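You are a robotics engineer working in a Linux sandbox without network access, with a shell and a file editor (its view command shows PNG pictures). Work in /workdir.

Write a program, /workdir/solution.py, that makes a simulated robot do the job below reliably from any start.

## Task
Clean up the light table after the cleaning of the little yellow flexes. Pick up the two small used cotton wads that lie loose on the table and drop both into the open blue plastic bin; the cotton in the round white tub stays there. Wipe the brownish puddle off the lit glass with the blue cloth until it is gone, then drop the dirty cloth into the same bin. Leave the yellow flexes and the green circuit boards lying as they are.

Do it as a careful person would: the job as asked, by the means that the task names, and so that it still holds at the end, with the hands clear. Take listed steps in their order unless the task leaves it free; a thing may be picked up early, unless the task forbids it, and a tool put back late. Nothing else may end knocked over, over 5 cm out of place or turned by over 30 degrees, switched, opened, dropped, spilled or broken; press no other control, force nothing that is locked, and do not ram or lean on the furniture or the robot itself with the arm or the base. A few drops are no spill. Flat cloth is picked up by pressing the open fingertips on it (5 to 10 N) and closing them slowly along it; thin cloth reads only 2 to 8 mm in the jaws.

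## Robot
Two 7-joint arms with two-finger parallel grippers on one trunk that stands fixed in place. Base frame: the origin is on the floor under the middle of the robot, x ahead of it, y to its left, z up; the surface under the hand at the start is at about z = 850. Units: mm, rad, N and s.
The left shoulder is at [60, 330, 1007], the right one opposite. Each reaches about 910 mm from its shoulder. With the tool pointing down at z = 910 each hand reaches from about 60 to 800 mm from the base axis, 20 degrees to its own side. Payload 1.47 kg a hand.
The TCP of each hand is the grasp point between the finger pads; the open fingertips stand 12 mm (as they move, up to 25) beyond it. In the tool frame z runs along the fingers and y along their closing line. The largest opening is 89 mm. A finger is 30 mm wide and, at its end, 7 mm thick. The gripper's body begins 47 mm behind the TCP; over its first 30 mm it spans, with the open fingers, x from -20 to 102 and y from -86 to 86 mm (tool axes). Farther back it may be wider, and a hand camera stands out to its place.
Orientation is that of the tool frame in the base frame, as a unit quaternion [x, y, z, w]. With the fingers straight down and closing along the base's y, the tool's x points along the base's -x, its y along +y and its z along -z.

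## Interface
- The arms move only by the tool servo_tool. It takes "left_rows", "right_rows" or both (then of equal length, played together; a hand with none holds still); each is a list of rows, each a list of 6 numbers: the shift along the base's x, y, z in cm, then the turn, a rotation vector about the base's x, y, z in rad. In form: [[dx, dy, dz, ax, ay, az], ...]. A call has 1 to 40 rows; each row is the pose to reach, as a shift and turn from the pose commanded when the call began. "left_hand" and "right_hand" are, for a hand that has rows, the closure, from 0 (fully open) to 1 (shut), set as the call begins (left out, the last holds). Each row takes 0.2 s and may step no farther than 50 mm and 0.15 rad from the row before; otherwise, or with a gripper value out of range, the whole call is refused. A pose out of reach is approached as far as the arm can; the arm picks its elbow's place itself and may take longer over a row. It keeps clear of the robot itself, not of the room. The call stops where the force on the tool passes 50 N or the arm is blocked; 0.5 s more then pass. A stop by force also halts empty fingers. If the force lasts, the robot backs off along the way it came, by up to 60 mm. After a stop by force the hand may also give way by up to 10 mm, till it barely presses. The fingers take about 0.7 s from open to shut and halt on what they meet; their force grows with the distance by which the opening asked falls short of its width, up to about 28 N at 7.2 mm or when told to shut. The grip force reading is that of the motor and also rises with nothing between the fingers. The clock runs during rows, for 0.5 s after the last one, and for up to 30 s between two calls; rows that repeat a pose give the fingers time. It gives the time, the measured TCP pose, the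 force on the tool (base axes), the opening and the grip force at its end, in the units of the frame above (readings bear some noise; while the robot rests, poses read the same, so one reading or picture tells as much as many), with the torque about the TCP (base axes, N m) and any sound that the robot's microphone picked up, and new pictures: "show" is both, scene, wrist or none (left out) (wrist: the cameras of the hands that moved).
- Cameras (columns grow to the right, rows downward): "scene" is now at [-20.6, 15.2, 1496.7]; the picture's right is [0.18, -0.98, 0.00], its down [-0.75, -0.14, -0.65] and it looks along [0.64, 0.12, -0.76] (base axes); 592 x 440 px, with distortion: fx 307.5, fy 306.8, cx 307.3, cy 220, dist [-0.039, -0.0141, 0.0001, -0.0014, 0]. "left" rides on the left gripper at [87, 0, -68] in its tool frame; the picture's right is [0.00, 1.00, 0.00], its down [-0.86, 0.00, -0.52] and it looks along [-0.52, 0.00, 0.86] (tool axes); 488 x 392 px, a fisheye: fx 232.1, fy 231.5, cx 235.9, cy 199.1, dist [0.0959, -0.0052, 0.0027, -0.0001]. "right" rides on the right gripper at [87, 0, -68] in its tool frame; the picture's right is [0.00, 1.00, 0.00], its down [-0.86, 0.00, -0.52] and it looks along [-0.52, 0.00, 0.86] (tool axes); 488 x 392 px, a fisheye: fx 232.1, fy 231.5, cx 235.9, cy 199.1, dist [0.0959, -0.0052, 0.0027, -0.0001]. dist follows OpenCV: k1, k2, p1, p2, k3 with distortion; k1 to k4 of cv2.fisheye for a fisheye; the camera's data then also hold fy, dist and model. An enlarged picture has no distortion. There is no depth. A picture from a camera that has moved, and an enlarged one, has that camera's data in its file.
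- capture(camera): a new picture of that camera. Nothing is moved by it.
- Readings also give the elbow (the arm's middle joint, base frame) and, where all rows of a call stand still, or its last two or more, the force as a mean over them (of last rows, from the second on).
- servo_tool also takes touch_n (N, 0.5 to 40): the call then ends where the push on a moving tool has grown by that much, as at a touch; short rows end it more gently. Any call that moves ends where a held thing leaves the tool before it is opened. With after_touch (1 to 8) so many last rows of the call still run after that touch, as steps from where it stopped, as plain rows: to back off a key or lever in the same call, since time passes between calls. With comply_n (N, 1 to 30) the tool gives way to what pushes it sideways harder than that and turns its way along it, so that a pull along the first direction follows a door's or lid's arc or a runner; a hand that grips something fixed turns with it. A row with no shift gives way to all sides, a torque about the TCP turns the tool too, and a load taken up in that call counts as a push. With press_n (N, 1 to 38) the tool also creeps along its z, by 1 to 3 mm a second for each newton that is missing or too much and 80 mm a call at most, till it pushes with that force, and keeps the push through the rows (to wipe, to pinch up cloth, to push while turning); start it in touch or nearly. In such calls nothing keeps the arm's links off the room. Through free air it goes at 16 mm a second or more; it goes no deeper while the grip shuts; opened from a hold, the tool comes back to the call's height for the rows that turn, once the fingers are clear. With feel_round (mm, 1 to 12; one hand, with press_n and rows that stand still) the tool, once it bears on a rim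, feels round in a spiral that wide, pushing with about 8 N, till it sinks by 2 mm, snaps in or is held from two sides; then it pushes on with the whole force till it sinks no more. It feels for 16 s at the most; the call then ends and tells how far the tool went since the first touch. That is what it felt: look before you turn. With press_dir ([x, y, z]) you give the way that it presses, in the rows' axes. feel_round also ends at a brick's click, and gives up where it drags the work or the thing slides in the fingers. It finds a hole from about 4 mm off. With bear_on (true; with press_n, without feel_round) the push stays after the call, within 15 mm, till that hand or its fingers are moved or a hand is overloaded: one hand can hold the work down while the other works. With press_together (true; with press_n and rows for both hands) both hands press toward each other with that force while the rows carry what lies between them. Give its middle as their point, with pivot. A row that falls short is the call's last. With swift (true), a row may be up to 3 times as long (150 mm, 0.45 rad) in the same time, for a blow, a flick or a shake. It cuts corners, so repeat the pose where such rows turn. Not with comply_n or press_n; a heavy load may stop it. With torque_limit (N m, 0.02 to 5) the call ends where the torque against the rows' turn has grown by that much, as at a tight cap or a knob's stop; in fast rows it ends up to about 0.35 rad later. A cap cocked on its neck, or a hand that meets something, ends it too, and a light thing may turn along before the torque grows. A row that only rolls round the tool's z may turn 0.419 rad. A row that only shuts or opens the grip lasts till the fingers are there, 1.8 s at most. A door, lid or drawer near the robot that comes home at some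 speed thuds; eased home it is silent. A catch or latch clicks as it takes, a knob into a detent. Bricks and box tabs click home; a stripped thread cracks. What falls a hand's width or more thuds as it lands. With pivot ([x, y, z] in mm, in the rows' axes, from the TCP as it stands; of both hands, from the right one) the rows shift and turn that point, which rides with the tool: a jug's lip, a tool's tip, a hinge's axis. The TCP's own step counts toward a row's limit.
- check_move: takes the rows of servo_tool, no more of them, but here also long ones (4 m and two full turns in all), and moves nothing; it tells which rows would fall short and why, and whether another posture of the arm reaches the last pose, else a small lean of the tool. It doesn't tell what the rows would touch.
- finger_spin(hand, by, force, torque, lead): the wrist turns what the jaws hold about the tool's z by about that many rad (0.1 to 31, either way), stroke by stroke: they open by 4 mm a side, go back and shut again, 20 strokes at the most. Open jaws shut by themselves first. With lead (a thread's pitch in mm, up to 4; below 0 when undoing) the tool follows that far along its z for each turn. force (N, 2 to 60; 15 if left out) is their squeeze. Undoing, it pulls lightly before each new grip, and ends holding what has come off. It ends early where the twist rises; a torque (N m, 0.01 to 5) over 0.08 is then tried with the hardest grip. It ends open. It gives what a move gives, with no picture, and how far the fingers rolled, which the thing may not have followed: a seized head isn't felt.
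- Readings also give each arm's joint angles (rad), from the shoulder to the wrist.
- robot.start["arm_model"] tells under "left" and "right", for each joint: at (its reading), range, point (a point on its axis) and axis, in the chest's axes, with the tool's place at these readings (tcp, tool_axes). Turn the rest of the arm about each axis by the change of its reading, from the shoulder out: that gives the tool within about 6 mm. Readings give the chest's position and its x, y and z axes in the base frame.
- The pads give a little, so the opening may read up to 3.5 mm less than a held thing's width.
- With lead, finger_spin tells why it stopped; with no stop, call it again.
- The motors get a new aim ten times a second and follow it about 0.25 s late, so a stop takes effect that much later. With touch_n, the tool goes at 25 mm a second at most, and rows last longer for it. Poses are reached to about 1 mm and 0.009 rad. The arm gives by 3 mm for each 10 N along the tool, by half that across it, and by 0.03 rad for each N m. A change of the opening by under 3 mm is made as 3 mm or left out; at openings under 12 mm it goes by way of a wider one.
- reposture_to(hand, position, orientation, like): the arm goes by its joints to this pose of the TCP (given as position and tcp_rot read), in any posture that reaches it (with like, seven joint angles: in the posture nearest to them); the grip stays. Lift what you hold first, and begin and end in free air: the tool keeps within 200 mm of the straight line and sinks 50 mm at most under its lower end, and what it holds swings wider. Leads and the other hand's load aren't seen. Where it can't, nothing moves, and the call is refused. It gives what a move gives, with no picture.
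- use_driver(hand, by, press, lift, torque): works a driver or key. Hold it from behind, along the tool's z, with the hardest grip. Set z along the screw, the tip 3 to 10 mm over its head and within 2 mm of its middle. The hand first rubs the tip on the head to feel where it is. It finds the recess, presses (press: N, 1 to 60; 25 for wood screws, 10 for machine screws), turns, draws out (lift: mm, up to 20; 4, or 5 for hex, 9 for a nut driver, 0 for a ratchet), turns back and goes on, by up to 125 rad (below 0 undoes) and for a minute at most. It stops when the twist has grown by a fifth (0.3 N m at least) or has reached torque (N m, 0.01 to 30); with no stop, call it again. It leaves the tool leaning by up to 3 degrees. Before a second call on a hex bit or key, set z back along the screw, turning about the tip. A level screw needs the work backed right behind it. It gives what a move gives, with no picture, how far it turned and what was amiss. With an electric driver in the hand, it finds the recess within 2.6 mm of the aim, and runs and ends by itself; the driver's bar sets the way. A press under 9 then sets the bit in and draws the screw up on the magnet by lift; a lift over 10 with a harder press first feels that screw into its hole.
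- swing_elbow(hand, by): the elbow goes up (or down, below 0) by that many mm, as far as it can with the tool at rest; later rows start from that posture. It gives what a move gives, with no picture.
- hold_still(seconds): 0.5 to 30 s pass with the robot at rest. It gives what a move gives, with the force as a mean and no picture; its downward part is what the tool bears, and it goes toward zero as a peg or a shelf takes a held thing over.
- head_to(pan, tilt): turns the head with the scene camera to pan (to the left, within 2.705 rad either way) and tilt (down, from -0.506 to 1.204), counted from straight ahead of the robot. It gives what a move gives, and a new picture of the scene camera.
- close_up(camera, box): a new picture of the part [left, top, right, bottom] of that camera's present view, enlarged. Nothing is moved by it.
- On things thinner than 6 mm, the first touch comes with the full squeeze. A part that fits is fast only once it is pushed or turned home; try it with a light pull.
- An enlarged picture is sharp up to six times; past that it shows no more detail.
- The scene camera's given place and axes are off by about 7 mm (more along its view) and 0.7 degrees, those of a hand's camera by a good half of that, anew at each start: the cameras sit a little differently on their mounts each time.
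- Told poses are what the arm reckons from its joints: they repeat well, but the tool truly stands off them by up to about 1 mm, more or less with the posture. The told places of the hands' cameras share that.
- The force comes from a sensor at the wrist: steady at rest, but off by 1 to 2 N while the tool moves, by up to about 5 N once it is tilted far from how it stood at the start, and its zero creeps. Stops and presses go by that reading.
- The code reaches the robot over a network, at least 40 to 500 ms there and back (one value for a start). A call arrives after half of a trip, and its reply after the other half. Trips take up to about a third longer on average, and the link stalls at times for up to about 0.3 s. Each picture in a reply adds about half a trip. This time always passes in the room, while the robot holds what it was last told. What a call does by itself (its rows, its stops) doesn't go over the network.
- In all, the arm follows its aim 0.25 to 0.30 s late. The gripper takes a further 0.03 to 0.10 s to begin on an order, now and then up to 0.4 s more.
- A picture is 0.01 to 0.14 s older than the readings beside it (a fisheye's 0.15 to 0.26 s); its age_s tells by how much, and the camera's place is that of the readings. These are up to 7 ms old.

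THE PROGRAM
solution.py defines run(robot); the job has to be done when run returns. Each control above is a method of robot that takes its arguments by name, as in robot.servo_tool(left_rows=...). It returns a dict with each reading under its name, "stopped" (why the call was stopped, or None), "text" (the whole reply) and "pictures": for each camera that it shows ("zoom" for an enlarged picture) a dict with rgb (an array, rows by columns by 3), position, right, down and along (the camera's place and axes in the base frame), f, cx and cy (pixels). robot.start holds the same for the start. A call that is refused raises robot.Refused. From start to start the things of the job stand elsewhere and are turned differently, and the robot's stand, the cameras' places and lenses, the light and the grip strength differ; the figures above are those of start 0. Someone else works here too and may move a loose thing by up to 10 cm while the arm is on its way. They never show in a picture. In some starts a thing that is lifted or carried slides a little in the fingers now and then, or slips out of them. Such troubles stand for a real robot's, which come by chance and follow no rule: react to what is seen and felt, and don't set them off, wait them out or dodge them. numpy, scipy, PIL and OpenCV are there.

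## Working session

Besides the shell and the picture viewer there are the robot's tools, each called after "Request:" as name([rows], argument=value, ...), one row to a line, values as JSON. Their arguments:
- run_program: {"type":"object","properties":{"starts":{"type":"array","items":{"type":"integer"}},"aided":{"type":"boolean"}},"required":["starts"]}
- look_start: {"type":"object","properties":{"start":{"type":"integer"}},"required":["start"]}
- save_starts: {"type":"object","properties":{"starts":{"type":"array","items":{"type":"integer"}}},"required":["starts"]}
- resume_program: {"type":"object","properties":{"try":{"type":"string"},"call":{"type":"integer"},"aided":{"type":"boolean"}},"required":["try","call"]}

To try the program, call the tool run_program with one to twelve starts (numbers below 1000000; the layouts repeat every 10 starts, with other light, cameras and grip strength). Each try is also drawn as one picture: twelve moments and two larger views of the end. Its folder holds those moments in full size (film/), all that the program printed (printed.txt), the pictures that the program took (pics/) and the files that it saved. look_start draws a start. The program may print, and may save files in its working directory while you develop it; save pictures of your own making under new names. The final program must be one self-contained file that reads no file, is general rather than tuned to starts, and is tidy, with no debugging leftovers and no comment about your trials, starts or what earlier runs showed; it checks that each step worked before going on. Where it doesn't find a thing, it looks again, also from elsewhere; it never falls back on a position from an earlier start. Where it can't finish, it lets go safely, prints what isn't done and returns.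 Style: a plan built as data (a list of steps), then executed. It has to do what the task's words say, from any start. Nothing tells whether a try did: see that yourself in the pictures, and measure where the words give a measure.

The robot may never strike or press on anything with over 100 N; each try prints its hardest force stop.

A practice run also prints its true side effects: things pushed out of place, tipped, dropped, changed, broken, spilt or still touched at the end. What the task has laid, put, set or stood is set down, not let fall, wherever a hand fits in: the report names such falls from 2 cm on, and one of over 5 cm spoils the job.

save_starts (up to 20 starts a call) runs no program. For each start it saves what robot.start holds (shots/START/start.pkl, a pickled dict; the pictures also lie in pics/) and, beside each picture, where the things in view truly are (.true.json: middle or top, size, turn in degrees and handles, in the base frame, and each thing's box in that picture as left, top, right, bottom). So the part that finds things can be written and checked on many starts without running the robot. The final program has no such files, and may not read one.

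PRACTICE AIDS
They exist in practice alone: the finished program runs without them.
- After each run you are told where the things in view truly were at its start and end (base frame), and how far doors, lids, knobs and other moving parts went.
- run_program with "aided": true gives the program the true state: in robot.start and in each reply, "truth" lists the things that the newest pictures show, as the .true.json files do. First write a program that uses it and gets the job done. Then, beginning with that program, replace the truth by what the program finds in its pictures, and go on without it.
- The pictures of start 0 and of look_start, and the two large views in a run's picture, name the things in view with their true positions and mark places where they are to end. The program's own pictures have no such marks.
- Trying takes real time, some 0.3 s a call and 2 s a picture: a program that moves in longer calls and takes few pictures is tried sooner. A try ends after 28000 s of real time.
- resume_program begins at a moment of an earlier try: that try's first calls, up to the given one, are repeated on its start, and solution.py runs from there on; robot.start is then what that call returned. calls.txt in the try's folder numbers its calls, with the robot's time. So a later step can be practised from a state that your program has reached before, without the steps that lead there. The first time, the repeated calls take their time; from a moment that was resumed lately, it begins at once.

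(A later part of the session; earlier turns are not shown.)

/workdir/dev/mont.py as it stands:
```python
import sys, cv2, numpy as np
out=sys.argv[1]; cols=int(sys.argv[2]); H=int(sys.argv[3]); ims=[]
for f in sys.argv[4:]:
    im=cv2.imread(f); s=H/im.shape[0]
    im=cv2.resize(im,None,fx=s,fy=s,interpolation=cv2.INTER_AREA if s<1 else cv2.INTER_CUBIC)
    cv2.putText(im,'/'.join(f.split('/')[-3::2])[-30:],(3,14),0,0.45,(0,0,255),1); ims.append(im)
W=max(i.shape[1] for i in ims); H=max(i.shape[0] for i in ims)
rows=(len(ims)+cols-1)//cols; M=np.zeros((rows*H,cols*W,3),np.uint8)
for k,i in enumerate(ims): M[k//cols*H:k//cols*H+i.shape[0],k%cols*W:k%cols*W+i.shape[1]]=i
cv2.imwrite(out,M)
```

Request:
run_program(starts=[1,12,3,15,8,17], aided=true)

```text
start 1: the program ran to its end; ended at 34 s after 22 calls; force stops 0; side effects: none; picture: runs/008_start1/film.png
truly, at the start (base frame, mm): used cotton wad middle [530.0, -111.0, 853.0]; parts bin middle [359.0, 244.0, 912.0], turned 23.0 degrees; cotton wad middle [608.0, 210.0, 854.0]; microfibre cloth middle [343.0, -152.0, 851.0], its own corners [[266.0, -78.0, 851.0], [270.0, -225.0, 851.0], [417.0, -225.0, 851.0], [413.0, -78.0, 851.0]], 100% lying open; curled end of the flex middle [539.0, -325.0, 856.0], turned to 1.3 degrees (shut 0.0, open 80.0); driver flex middle [541.0, -299.0, 854.0], turned -94.0 degrees; clear flex box middle [555.0, -310.0, 864.0], turned -90.0 degrees; curled end of the flex middle [573.0, -323.0, 856.0], turned to 1.3 degrees (shut 0.0, open 80.0); middle of the flex middle [572.0, -310.0, 854.0], turned to 0.0 degrees (shut 0.0, open 80.0); driver flex middle [571.0, -297.0, 854.0], turned -87.0 degrees
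truly, at the end (base frame, mm): used cotton wad middle [530.0, -111.0, 853.0]; parts bin middle [359.0, 244.0, 912.0], turned 23.0 degrees; cotton wad middle [608.0, 210.0, 854.0]; microfibre cloth middle [343.0, -152.0, 851.0], its own corners [[266.0, -78.0, 851.0], [270.0, -225.0, 851.0], [417.0, -225.0, 851.0], [413.0, -78.0, 851.0]], 100% lying open; driver flex middle [597.0, 254.0, 850.0], turned -28.0 degrees; middle of the flex middle [608.0, 247.0, 850.0], turned to 0.0 degrees (shut 0.0, open 80.0); curled end of the flex middle [620.0, 241.0, 852.0], turned to 1.3 degrees (shut 0.0, open 80.0); narrow circuit board middle [601.0, 394.0, 852.0], turned -121.0 degrees; curled end of the flex middle [539.0, -325.0, 856.0], turned to 1.3 degrees (shut 0.0, open 80.0); middle of the flex middle [540.0, -312.0, 854.0], turned to 0.0 degrees (shut 0.0, open 80.0); clear flex box middle [555.0, -310.0, 864.0], turned -90.0 degrees; driver flex middle [571.0, -297.0, 854.0], turned -87.0 degrees; middle of the flex middle [572.0, -310.0, 854.0], turned to 0.0 degrees (shut 0.0, open 80.0); curled end of the flex middle [573.0, -323.0, 856.0], turned to 1.3 degrees (shut 0.0, open 80.0); long circuit board middle [669.0, -94.0, 851.0], turned -91.0 degrees; curled end of the flex middle [524.0, 606.0, 852.0], turned to 1.3 degrees (shut 0.0, open 80.0)
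truly, parts that move: curled end of the flex turns from 0 (shut) to 80 (open) degrees: 1.3 at the start, 1.3 to 1.3 on the way, 1.3 at the end; curled end of the flex turns from 0 (shut) to 80 (open) degrees: 1.3 at the start, 1.3 to 1.3 on the way, 1.3 at the end; middle of the flex turns from 0 (shut) to 80 (open) degrees: 0 at the start, 0 to 0 on the way, 0 at the end; middle of the flex turns from 0 (shut) to 80 (open) degrees: 0 at the start, 0 to 0 on the way, 0 at the end; curled end of the flex turns from 0 (shut) to 80 (open) degrees: 1.3 at the start, 1.3 to 1.3 on the way, 1.3 at the end; middle of the flex turns from 0 (shut) to 80 (open) degrees: 0 at the start, 0 to 0 on the way, 0 at the end; middle of the flex turns from 0 (shut) to 80 (open) degrees: 0 at the start, 0 to 0 on the way, 0 at the end; tweezer leg turns from 0 (shut) to 4 (open) degrees: -0 at the start, -0 to -0 on the way, -0 at the end

start 12: the program ran to its end; ended at 37 s after 22 calls; force stops 0; side effects: none; picture: runs/008_start12/film.png
truly, at the start (base frame, mm): used cotton wad middle [530.0, -111.0, 853.0]; parts bin middle [341.0, 223.0, 912.0], turned 129.0 degrees; cotton wad middle [608.0, 210.0, 854.0]; microfibre cloth middle [343.0, -152.0, 851.0], its own corners [[266.0, -78.0, 851.0], [270.0, -225.0, 851.0], [417.0, -225.0, 851.0], [413.0, -78.0, 851.0]], 100% lying open; curled end of the flex middle [539.0, -325.0, 856.0], turned to 1.3 degrees (shut 0.0, open 80.0); middle of the flex middle [540.0, -312.0, 854.0], turned to 0.0 degrees (shut 0.0, open 80.0); driver flex middle [541.0, -299.0, 854.0], turned -94.0 degrees; clear flex box middle [555.0, -310.0, 864.0], turned -90.0 degrees; curled end of the flex middle [573.0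, -323.0, 856.0], turned to 1.3 degrees (shut 0.0, open 80.0); middle of the flex middle [572.0, -310.0, 854.0], turned to 0.0 degrees (shut 0.0, open 80.0); driver flex middle [571.0, -297.0, 854.0], turned -87.0 degrees
truly, at the end (base frame, mm): used cotton wad middle [530.0, -111.0, 853.0]; parts bin middle [341.0, 223.0, 912.0], turned 129.0 degrees; cotton wad middle [608.0, 210.0, 854.0]; microfibre cloth middle [343.0, -152.0, 851.0], its own corners [[266.0, -78.0, 851.0], [270.0, -225.0, 851.0], [417.0, -225.0, 851.0], [413.0, -78.0, 851.0]], 100% lying open; driver flex middle [597.0, 254.0, 850.0], turned -28.0 degrees; middle of the flex middle [608.0, 247.0, 850.0], turned to 0.0 degrees (shut 0.0, open 80.0); curled end of the flex middle [620.0, 241.0, 852.0], turned to 1.3 degrees (shut 0.0, open 80.0); narrow circuit board middle [601.0, 394.0, 852.0], turned -121.0 degrees; long circuit board middle [669.0, -94.0, 851.0], turned -91.0 degrees; curled end of the flex middle [524.0, 606.0, 852.0], turned to 1.3 degrees (shut 0.0, open 80.0); wide circuit board middle [742.0, 539.0, 851.0], turned -129.0 degrees; middle of the flex middle [512.0, 610.0, 850.0], turned to 0.0 degrees (shut 0.0, open 80.0); driver flex middle [499.0, 614.0, 850.0], turned -18.0 degrees; notched circuit board middle [564.0, 622.0, 851.0], turned -79.0 degrees; tweezer leg middle [709.0, -142.0, 854.0], turned to -0.0 degrees (shut 0.0, open 4.0); tweezers middle [715.0, -150.0, 855.0], turned -90.0 degrees
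truly, parts that move: curled end of the flex turns from 0 (shut) to 80 (open) degrees: 1.3 at the start, 1.3 to 1.3 on the way, 1.3 at the end; middle of the flex turns from 0 (shut) to 80 (open) degrees: 0 at the start, 0 to 0 on the way, 0 at the end; curled end of the flex turns from 0 (shut) to 80 (open) degrees: 1.3 at the start, 1.3 to 1.3 on the way, 1.3 at the end; middle of the flex turns from 0 (shut) to 80 (open) degrees: 0 at the start, 0 to 0 on the way, 0 at the end; middle of the flex turns from 0 (shut) to 80 (open) degrees: 0 at the start, 0 to 0 on the way, 0 at the end; curled end of the flex turns from 0 (shut) to 80 (open) degrees: 1.3 at the start, 1.3 to 1.3 on the way, 1.3 at the end; middle of the flex turns from 0 (shut) to 80 (open) degrees: 0 at the start, 0 to 0 on the way, 0 at the end; tweezer leg turns from 0 (shut) to 4 (open) degrees: -0 at the start, -0 to -0 on the way, -0 at the end

start 3: the program ran to its end; ended at 37 s after 22 calls; force stops 0; side effects: none; picture: runs/008_start3/film.png
truly, at the start (base frame, mm): used cotton wad middle [530.0, -111.0, 853.0]; parts bin middle [380.0, 60.0, 912.0], turned 11.0 degrees; cotton wad middle [608.0, 210.0, 854.0]; microfibre cloth middle [343.0, -152.0, 851.0], its own corners [[266.0, -78.0, 851.0], [270.0, -225.0, 851.0], [417.0, -225.0, 851.0], [413.0, -78.0, 851.0]], 100% lying open; driver flex middle [597.0, 253.0, 850.0], turned -28.0 degrees; middle of the flex middle [608.0, 247.0, 850.0], turned to 0.0 degrees (shut 0.0, open 80.0); curled end of the flex middle [620.0, 241.0, 852.0], turned to 1.3 degrees (shut 0.0, open 80.0)
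truly, at the end (base frame, mm): used cotton wad middle [530.0, -111.0, 853.0]; parts bin middle [380.0, 60.0, 912.0], turned 11.0 degrees; cotton wad middle [608.0, 210.0, 854.0]; microfibre cloth middle [343.0, -152.0, 851.0], its own corners [[266.0, -78.0, 851.0], [270.0, -225.0, 851.0], [417.0, -225.0, 851.0], [413.0, -78.0, 851.0]], 100% lying open; driver flex middle [597.0, 253.0, 850.0], turned -28.0 degrees; middle of the flex middle [608.0, 247.0, 850.0], turned to 0.0 degrees (shut 0.0, open 80.0); curled end of the flex middle [620.0, 241.0, 852.0], turned to 1.3 degrees (shut 0.0, open 80.0); narrow circuit board middle [601.0, 394.0, 852.0], turned -122.0 degrees; driver flex middle [541.0, -299.0, 854.0], turned -94.0 degrees; curled end of the flex middle [539.0, -325.0, 856.0], turned to 1.3 degrees (shut 0.0, open 80.0); clear flex box middle [555.0, -310.0, 864.0], turned -90.0 degrees; driver flex middle [571.0, -297.0, 854.0], turned -87.0 degrees; middle of the flex middle [572.0, -310.0, 854.0], turned to 0.0 degrees (shut 0.0, open 80.0); curled end of the flex middle [573.0, -323.0, 856.0], turned to 1.3 degrees (shut 0.0, open 80.0); long circuit board middle [669.0, -94.0, 851.0], turned -91.0 degrees; curled end of the flex middle [525.0, 606.0, 852.0], turned to 1.3 degrees (shut 0.0, open 80.0)
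truly, parts that move: middle of the flex turns from 0 (shut) to 80 (open) degrees: 0 at the start, 0 to 0 on the way, 0 at the end; curled end of the flex turns from 0 (shut) to 80 (open) degrees: 1.3 at the start, 1.3 to 1.3 on the way, 1.3 at the end; curled end of the flex turns from 0 (shut) to 80 (open) degrees: 1.3 at the start, 1.3 to 1.3 on the way, 1.3 at the end; curled end of the flex turns from 0 (shut) to 80 (open) degrees: 1.3 at the start, 1.3 to 1.3 on the way, 1.3 at the end; middle of the flex turns from 0 (shut) to 80 (open) degrees: 0 at the start, 0 to 0 on the way, 0 at the end; middle of the flex turns from 0 (shut) to 80 (open) degrees: 0 at the start, 0 to 0 on the way, 0 at the end; tweezer leg turns from 0 (shut) to 4 (open) degrees: -0 at the start, -0 to -0 on the way, -0 at the end; solvent dish slides from 0 (shut) to 6 (open) mm: -0 at the start, -0 to -0 on the way, -0 at the end

start 15: the program ran to its end; ended at 32 s after 22 calls; force stops 0; side effects: none; picture: runs/008_start15/film.png
truly, at the start (base frame, mm): used cotton wad middle [530.0, -61.0, 853.0]; parts bin middle [572.0, 355.0, 912.0], turned -141.0 degrees; cotton wad middle [666.0, 250.0, 854.0]; microfibre cloth middle [343.0, -102.0, 851.0], its own corners [[266.0, -28.0, 851.0], [270.0, -175.0, 851.0], [417.0, -175.0, 851.0], [413.0, -28.0, 851.0]], 100% lying open; driver flex middle [541.0, -249.0, 854.0], turned -94.0 degrees; middle of the flex middle [540.0, -262.0, 854.0], turned to 0.0 degrees (shut 0.0, open 80.0); clear flex box middle [555.0, -260.0, 864.0], turned -90.0 degrees; curled end of the flex middle [539.0, -275.0, 856.0], turned to 1.3 degrees (shut 0.0, open 80.0); driver flex middle [571.0, -247.0, 854.0],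 turned -87.0 degrees; middle of the flex middle [572.0, -260.0, 854.0], turned to 0.0 degrees (shut 0.0, open 80.0); curled end of the flex middle [573.0, -273.0, 856.0], turned to 1.3 degrees (shut 0.0, open 80.0)
truly, at the end (base frame, mm): used cotton wad middle [530.0, -61.0, 853.0]; parts bin middle [572.0, 355.0, 912.0], turned -141.0 degrees; cotton wad middle [666.0, 250.0, 854.0]; microfibre cloth middle [343.0, -102.0, 851.0], its own corners [[266.0, -28.0, 851.0], [270.0, -175.0, 851.0], [417.0, -175.0, 851.0], [413.0, -28.0, 851.0]], 100% lying open; driver flex middle [701.0, 315.0, 857.0], turned 17.0 degrees; curled end of the flex middle [725.0, 322.0, 851.0], turned to 1.3 degrees (shut 0.0, open 80.0); narrow circuit board middle [652.0, 482.0, 852.0], turned -71.0 degrees; driver flex middle [541.0, -249.0, 854.0], turned -94.0 degrees; clear flex box middle [555.0, -260.0, 864.0], turned -90.0 degrees; curled end of the flex middle [573.0, -273.0, 856.0], turned to 1.3 degrees (shut 0.0, open 80.0); middle of the flex middle [572.0, -260.0, 854.0], turned to 0.0 degrees (shut 0.0, open 80.0); driver flex middle [571.0, -247.0, 854.0], turned -87.0 degrees; long circuit board middle [669.0, -44.0, 851.0], turned -91.0 degrees; wide circuit board middle [748.0, 590.0, 851.0], turned -128.0 degrees; tweezer leg middle [709.0, -92.0, 854.0], turned to -0.0 degrees (shut 0.0, open 4.0); tweezers middle [715.0, -100.0, 855.0], turned -90.0 degrees
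truly, parts that move: middle of the flex turns from 0 (shut) to 80 (open) degrees: 0 at the start, 0 to 0 on the way, 0 at the end; curled end of the flex turns from 0 (shut) to 80 (open) degrees: 1.3 at the start, 1.3 to 1.3 on the way, 1.3 at the end; middle of the flex turns from 0 (shut) to 80 (open) degrees: 0 at the start, 0 to 0 on the way, 0 at the end; curled end of the flex turns from 0 (shut) to 80 (open) degrees: 1.3 at the start, 1.3 to 1.3 on the way, 1.3 at the end; tweezer leg turns from 0 (shut) to 4 (open) degrees: -0 at the start, -0 to -0 on the way, -0 at the end; solvent dish slides from 0 (shut) to 6 (open) mm: -0 at the start, -0 to -0 on the way, -0 at the end; dispenser lid turns from 0 (shut) to 115 (open) degrees: 115 at the start, 115 to 115 on the way, 115 at the end; curled end of the flex turns from 0 (shut) to 80 (open) degrees: 1.3 at the start, 1.3 to 1.3 on the way, 1.3 at the end

start 8: the program ran to its end; ended at 31 s after 22 calls; force stops 0; side effects: none; picture: runs/008_start8/film.png
truly, at the start (base frame, mm): used cotton wad middle [530.0, -211.0, 853.0]; parts bin middle [262.0, 62.0, 912.0], turned 8.0 degrees; cotton wad middle [608.0, 110.0, 854.0]; microfibre cloth middle [343.0, -252.0, 851.0], its own corners [[266.0, -178.0, 851.0], [270.0, -325.0, 851.0], [417.0, -325.0, 851.0], [413.0, -178.0, 851.0]], 100% lying open
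truly, at the end (base frame, mm): used cotton wad middle [530.0, -211.0, 853.0]; parts bin middle [262.0, 62.0, 912.0], turned 8.0 degrees; cotton wad middle [608.0, 110.0, 854.0]; microfibre cloth middle [343.0, -252.0, 851.0], its own corners [[266.0, -178.0, 851.0], [270.0, -325.0, 851.0], [417.0, -325.0, 851.0], [413.0, -178.0, 851.0]], 100% lying open; driver flex middle [597.0, 154.0, 850.0], turned -28.0 degrees; middle of the flex middle [608.0, 147.0, 850.0], turned to 0.0 degrees (shut 0.0, open 80.0); curled end of the flex middle [620.0, 141.0, 852.0], turned to 1.3 degrees (shut 0.0, open 80.0); narrow circuit board middle [601.0, 294.0, 852.0], turned -121.0 degrees; curled end of the flex middle [539.0, -425.0, 856.0], turned to 1.3 degrees (shut 0.0, open 80.0); clear flex box middle [555.0, -410.0, 864.0], turned -90.0 degrees; long circuit board middle [669.0, -194.0, 851.0], turned -91.0 degrees; curled end of the flex middle [524.0, 506.0, 852.0], turned to 1.3 degrees (shut 0.0, open 80.0); tweezer leg middle [709.0, -242.0, 854.0], turned to -0.0 degrees (shut 0.0, open 4.0); wide circuit board middle [742.0, 439.0, 851.0], turned -129.0 degrees; middle of the flex middle [512.0, 510.0, 850.0], turned to 0.0 degrees (shut 0.0, open 80.0); tweezers middle [715.0, -250.0, 855.0], turned -90.0 degrees
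truly, parts that move: middle of the flex turns from 0 (shut) to 80 (open) degrees: 0 at the start, 0 to 0 on the way, 0 at the end; curled end of the flex turns from 0 (shut) to 80 (open) degrees: 1.3 at the start, 1.3 to 1.3 on the way, 1.3 at the end; middle of the flex turns from 0 (shut) to 80 (open) degrees: 0 at the start, 0 to 0 on the way, 0 at the end; curled end of the flex turns from 0 (shut) to 80 (open) degrees: 1.3 at the start, 1.3 to 1.3 on the way, 1.3 at the end; curled end of the flex turns from 0 (shut) to 80 (open) degrees: 1.3 at the start, 1.3 to 1.3 on the way, 1.3 at the end; middle of the flex turns from 0 (shut) to 80 (open) degrees: 0 at the start, 0 to 0 on the way, 0 at the end; curled end of the flex turns from 0 (shut) to 80 (open) degrees: 1.3 at the start, 1.3 to 1.3 on the way, 1.3 at the end; middle of the flex turns from 0 (shut) to 80 (open) degrees: 0 at the start, 0 to 0 on the way, 0 at the end

start 17: the program ran to its end; ended at 30 s after 22 calls; force stops 0; side effects: none; picture: runs/008_start17/film.png
truly, at the start (base frame, mm): used cotton wad middle [530.0, -161.0, 853.0]; parts bin middle [310.0, 216.0, 912.0], turned 23.0 degrees; cotton wad middle [608.0, 160.0, 854.0]; microfibre cloth middle [343.0, -202.0, 851.0], its own corners [[266.0, -128.0, 851.0], [270.0, -275.0, 851.0], [417.0, -275.0, 851.0], [413.0, -128.0, 851.0]], 100% lying open; driver flex middle [541.0, -349.0, 854.0], turned -94.0 degrees; curled end of the flex middle [539.0, -375.0, 856.0], turned to 1.3 degrees (shut 0.0, open 80.0); middle of the flex middle [540.0, -362.0, 854.0], turned to 0.0 degrees (shut 0.0, open 80.0); clear flex box middle [555.0, -360.0, 864.0], turned -90.0 degrees; driver flex middle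 [571.0, -347.0, 854.0], turned -87.0 degrees; middle of the flex middle [572.0, -360.0, 854.0], turned to 0.0 degrees (shut 0.0, open 80.0); curled end of the flex middle [573.0, -373.0, 856.0], turned to 1.3 degrees (shut 0.0, open 80.0); solvent dish middle [750.0, -355.0, 970.0], slid to -0.0 (shut 0.0, open 6.0); dispenser lid middle [786.0, -355.0, 999.0], turned to 115.0 degrees (shut 0.0, open 115.0); driver flex middle [597.0, 204.0, 850.0], turned -28.0 degrees; middle of the flex middle [608.0, 197.0, 850.0], turned to 0.0 degrees (shut 0.0, open 80.0); solvent dispenser middle [750.0, -355.0, 914.0], turned -90.0 degrees
truly, at the end (base frame, mm): used cotton wad middle [530.0, -161.0, 853.0]; parts bin middle [310.0, 216.0, 912.0], turned 23.0 degrees; cotton wad middle [608.0, 160.0, 854.0]; microfibre cloth middle [343.0, -202.0, 851.0], its own corners [[266.0, -128.0, 851.0], [270.0, -275.0, 851.0], [417.0, -275.0, 851.0], [413.0, -128.0, 851.0]], 100% lying open; driver flex middle [597.0, 204.0, 850.0], turned -28.0 degrees; middle of the flex middle [608.0, 197.0, 850.0], turned to 0.0 degrees (shut 0.0, open 80.0); curled end of the flex middle [620.0, 191.0, 852.0], turned to 1.3 degrees (shut 0.0, open 80.0); narrow circuit board middle [601.0, 344.0, 852.0], turned -121.0 degrees; long circuit board middle [669.0, -144.0, 851.0], turned -91.0 degrees; curled end of the flex middle [524.0, 556.0, 852.0], turned to 1.3 degrees (shut 0.0, open 80.0); wide circuit board middle [742.0, 489.0, 851.0], turned -129.0 degrees; middle of the flex middle [512.0, 560.0, 850.0], turned to 0.0 degrees (shut 0.0, open 80.0); curled end of the flex middle [539.0, -375.0, 856.0], turned to 1.3 degrees (shut 0.0, open 80.0); driver flex middle [499.0, 564.0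, 850.0], turned -18.0 degrees; driver flex middle [541.0, -349.0, 854.0], turned -94.0 degrees; clear flex box middle [555.0, -360.0, 864.0], turned -90.0 degrees
truly, parts that move: curled end of the flex turns from 0 (shut) to 80 (open) degrees: 1.3 at the start, 1.3 to 1.3 on the way, 1.3 at the end; middle of the flex turns from 0 (shut) to 80 (open) degrees: 0 at the start, 0 to 0 on the way, 0 at the end; middle of the flex turns from 0 (shut) to 80 (open) degrees: 0 at the start, 0 to 0 on the way, 0 at the end; curled end of the flex turns from 0 (shut) to 80 (open) degrees: 1.3 at the start, 1.3 to 1.3 on the way, 1.3 at the end; solvent dish slides from 0 (shut) to 6 (open) mm: -0 at the start, -0 to -0 on the way, -0 at the end; dispenser lid turns from 0 (shut) to 115 (open) degrees: 115 at the start, 115 to 115 on the way, 115 at the end; middle of the flex turns from 0 (shut) to 80 (open) degrees: 0 at the start, 0 to 0 on the way, 0 at the end; middle of the flex turns from 0 (shut) to 80 (open) degrees: 0 at the start, 0 to 0 on the way, 0 at the end
```

Request:
save_starts(starts=[20,21,22,23,25,26,27,28,30,31,32,33,35,36,37,38,24,29])

```text
shots/20: start.pkl, pics/000_scene.true.json, pics/000_right.true.json, pics/000_left.true.json
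shots/21: start.pkl, pics/000_scene.true.json, pics/000_right.true.json, pics/000_left.true.json
shots/22: start.pkl, pics/000_scene.true.json, pics/000_right.true.json, pics/000_left.true.json
shots/23: start.pkl, pics/000_scene.true.json, pics/000_right.true.json, pics/000_left.true.json
shots/25: start.pkl, pics/000_scene.true.json, pics/000_right.true.json, pics/000_left.true.json
shots/26: start.pkl, pics/000_scene.true.json, pics/000_right.true.json, pics/000_left.true.json
shots/27: start.pkl, pics/000_scene.true.json, pics/000_right.true.json, pics/000_left.true.json
shots/28: start.pkl, pics/000_scene.true.json, pics/000_right.true.json, pics/000_left.true.json
shots/30: start.pkl, pics/000_scene.true.json, pics/000_right.true.json, pics/000_left.true.json
shots/31: start.pkl, pics/000_scene.true.json, pics/000_right.true.json, pics/000_left.true.json
shots/32: start.pkl, pics/000_scene.true.json, pics/000_right.true.json, pics/000_left.true.json
shots/33: start.pkl, pics/000_scene.true.json, pics/000_right.true.json, pics/000_left.true.json
shots/35: start.pkl, pics/000_scene.true.json, pics/000_right.true.json, pics/000_left.true.json
shots/36: start.pkl, pics/000_scene.true.json, pics/000_right.true.json, pics/000_left.true.json
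shots/37: start.pkl, pics/000_scene.true.json, pics/000_right.true.json, pics/000_left.true.json
shots/38: start.pkl, pics/000_scene.true.json, pics/000_right.true.json, pics/000_left.true.json
start 24: the simulator could not run this start; take another
start 29: the simulator could not run this start; take another
```

```bash
cd /workdir; cat > dev/io_.py <<'E'
import json, glob, cv2, numpy as np, os
def load(f):
    d = json.load(open(f[:-4] + '.json'))
    d = {k: (np.array(v) if isinstance(v, list) else v) for k, v in d.items()}
    d['rgb'] = cv2.imread(f)[:, :, ::-1].copy(); d['file'] = f
    return d
def pics(run, pat='*'):
    return [load(f) for f in sorted(glob.glob(f'{run}/pics/{pat}.png'))]
def mont(ims, cols, out, scale=1):
    H = max(i.shape[0] for i in ims); W = max(i.shape[1] for i in ims)
    M = np.zeros(((len(ims) + cols - 1) // cols * H, cols * W, 3), np.uint8)
    for k, i in enumerate(ims):
        if i.ndim == 2: i = np.dstack([i] * 3)
        M[k // cols * H:k // cols * H + i.shape[0], k % cols * W:k % cols * W + i.shape[1]] = i
    if scale != 1: M = cv2.resize(M, None, fx=scale, fy=scale, interpolation=cv2.INTER_AREA if scale < 1 else cv2.INTER_NEAREST)
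    cv2.imwrite(out, M[:, :, ::-1])
E
P=runs/008_start12/pics; ls $P | grep png | tr '\n' ' '; python3 dev/mont.py view/a.png 4 290 $(ls $P/*.png | grep -v -E '000_' | head -12)
```

```text
000_left.png 000_right.png 000_scene.png 003_scene.png 004_zoom.png 005_zoom.png 006_zoom.png 007_zoom.png 008_zoom.png 009_zoom.png 010_right.png 012_zoom.png 013_right.png 014_zoom.png 016_right.png 018_right.png 021_left.png 022_left.png 024_zoom.png 025_left.png 026_zoom.png 
```

View /workdir/view/a.png

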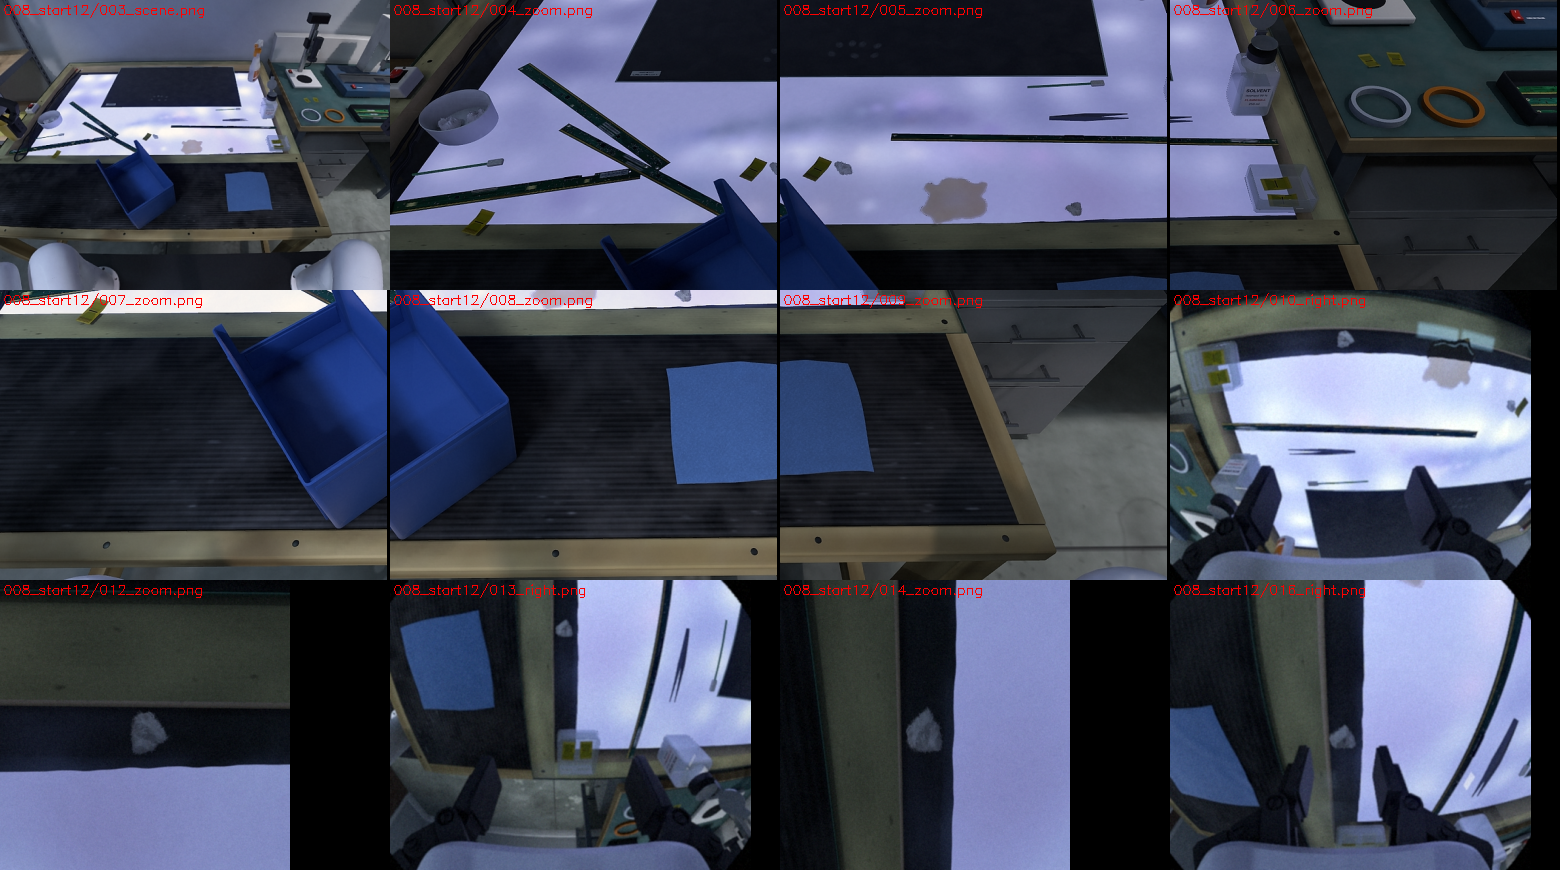

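```bash
cd /workdir; cat > dev/cam.py <<'E'
import numpy as np, cv2
def project(pic, points):
    d = np.asarray(points, float) - pic['position']
    x, y, z = d @ pic['right'], d @ pic['down'], d @ pic['along']
    off = np.maximum(np.hypot(x, y), 1e-9); angle = np.arctan2(off, z)
    k = pic.get('dist')
    if pic.get('model') == 'fisheye':
        a2 = angle ** 2
        radius = angle * (1 + a2 * (k[0] + a2 * (k[1] + a2 * (k[2] + a2 * k[3]))))
        u, v = x / off * radius, y / off * radius; ok = angle < 1.1
    else:
        ok = angle < 0.95
        u, v = x / np.where(ok, z, 1e9), y / np.where(ok, z, 1e9)
        if k is not None:
            r2 = u * u + v * v; g = 1 + r2 * (k[0] + r2 * (k[1] + r2 * k[4]))
            u, v = (u * g + 2 * k[2] * u * v + k[3] * (r2 + 2 * u * u), v * g + k[2] * (r2 + 2 * v * v) + 2 * k[3] * u * v)
    return np.where(ok, pic['f'] * u + pic['cx'], -99), np.where(ok, pic.get('fy', pic['f']) * v + pic['cy'], -99)
def rectify(pic, c, half, res=1.0, z=854):
    hx, hy = (half, half) if np.isscalar(half) else half
    X, Y = np.meshgrid(c[0] + np.arange(hx, -hx, -res), c[1] + np.arange(hy, -hy, -res), indexing='ij')
    u, v = project(pic, np.dstack([X, Y, np.full_like(X, z)]))
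    H, W = pic['rgb'].shape[:2]
    return cv2.remap(pic['rgb'], u.astype('f'), v.astype('f'), cv2.INTER_LINEAR), (u > 0) & (v > 0) & (u < W - 1) & (v < H - 1)
E
cat > dev/t1.py <<'E'
import sys; sys.path.insert(0,'dev')
from io_ import *; from cam import *; import pickle
ims=[]
for run in sorted(glob.glob('runs/008_*')):
    tr=pickle.load(open(run+'/tr.pkl','rb')); P=pics(run)[3:]
    row=[]
    for key,idx in (('a',[0,2,7,8,9,10,11]),('b',[0,2,14,15,16,17])):
        for i in idx:
            im,ok=rectify(P[i],tr[key].astype(float),45,0.75); row.append(im)
            if i in (2,8,11,15) :
                pass
    ims+=row
mont(ims,13,'view/a.png')
E
python3 dev/t1.py
```

```text
(no output)
```

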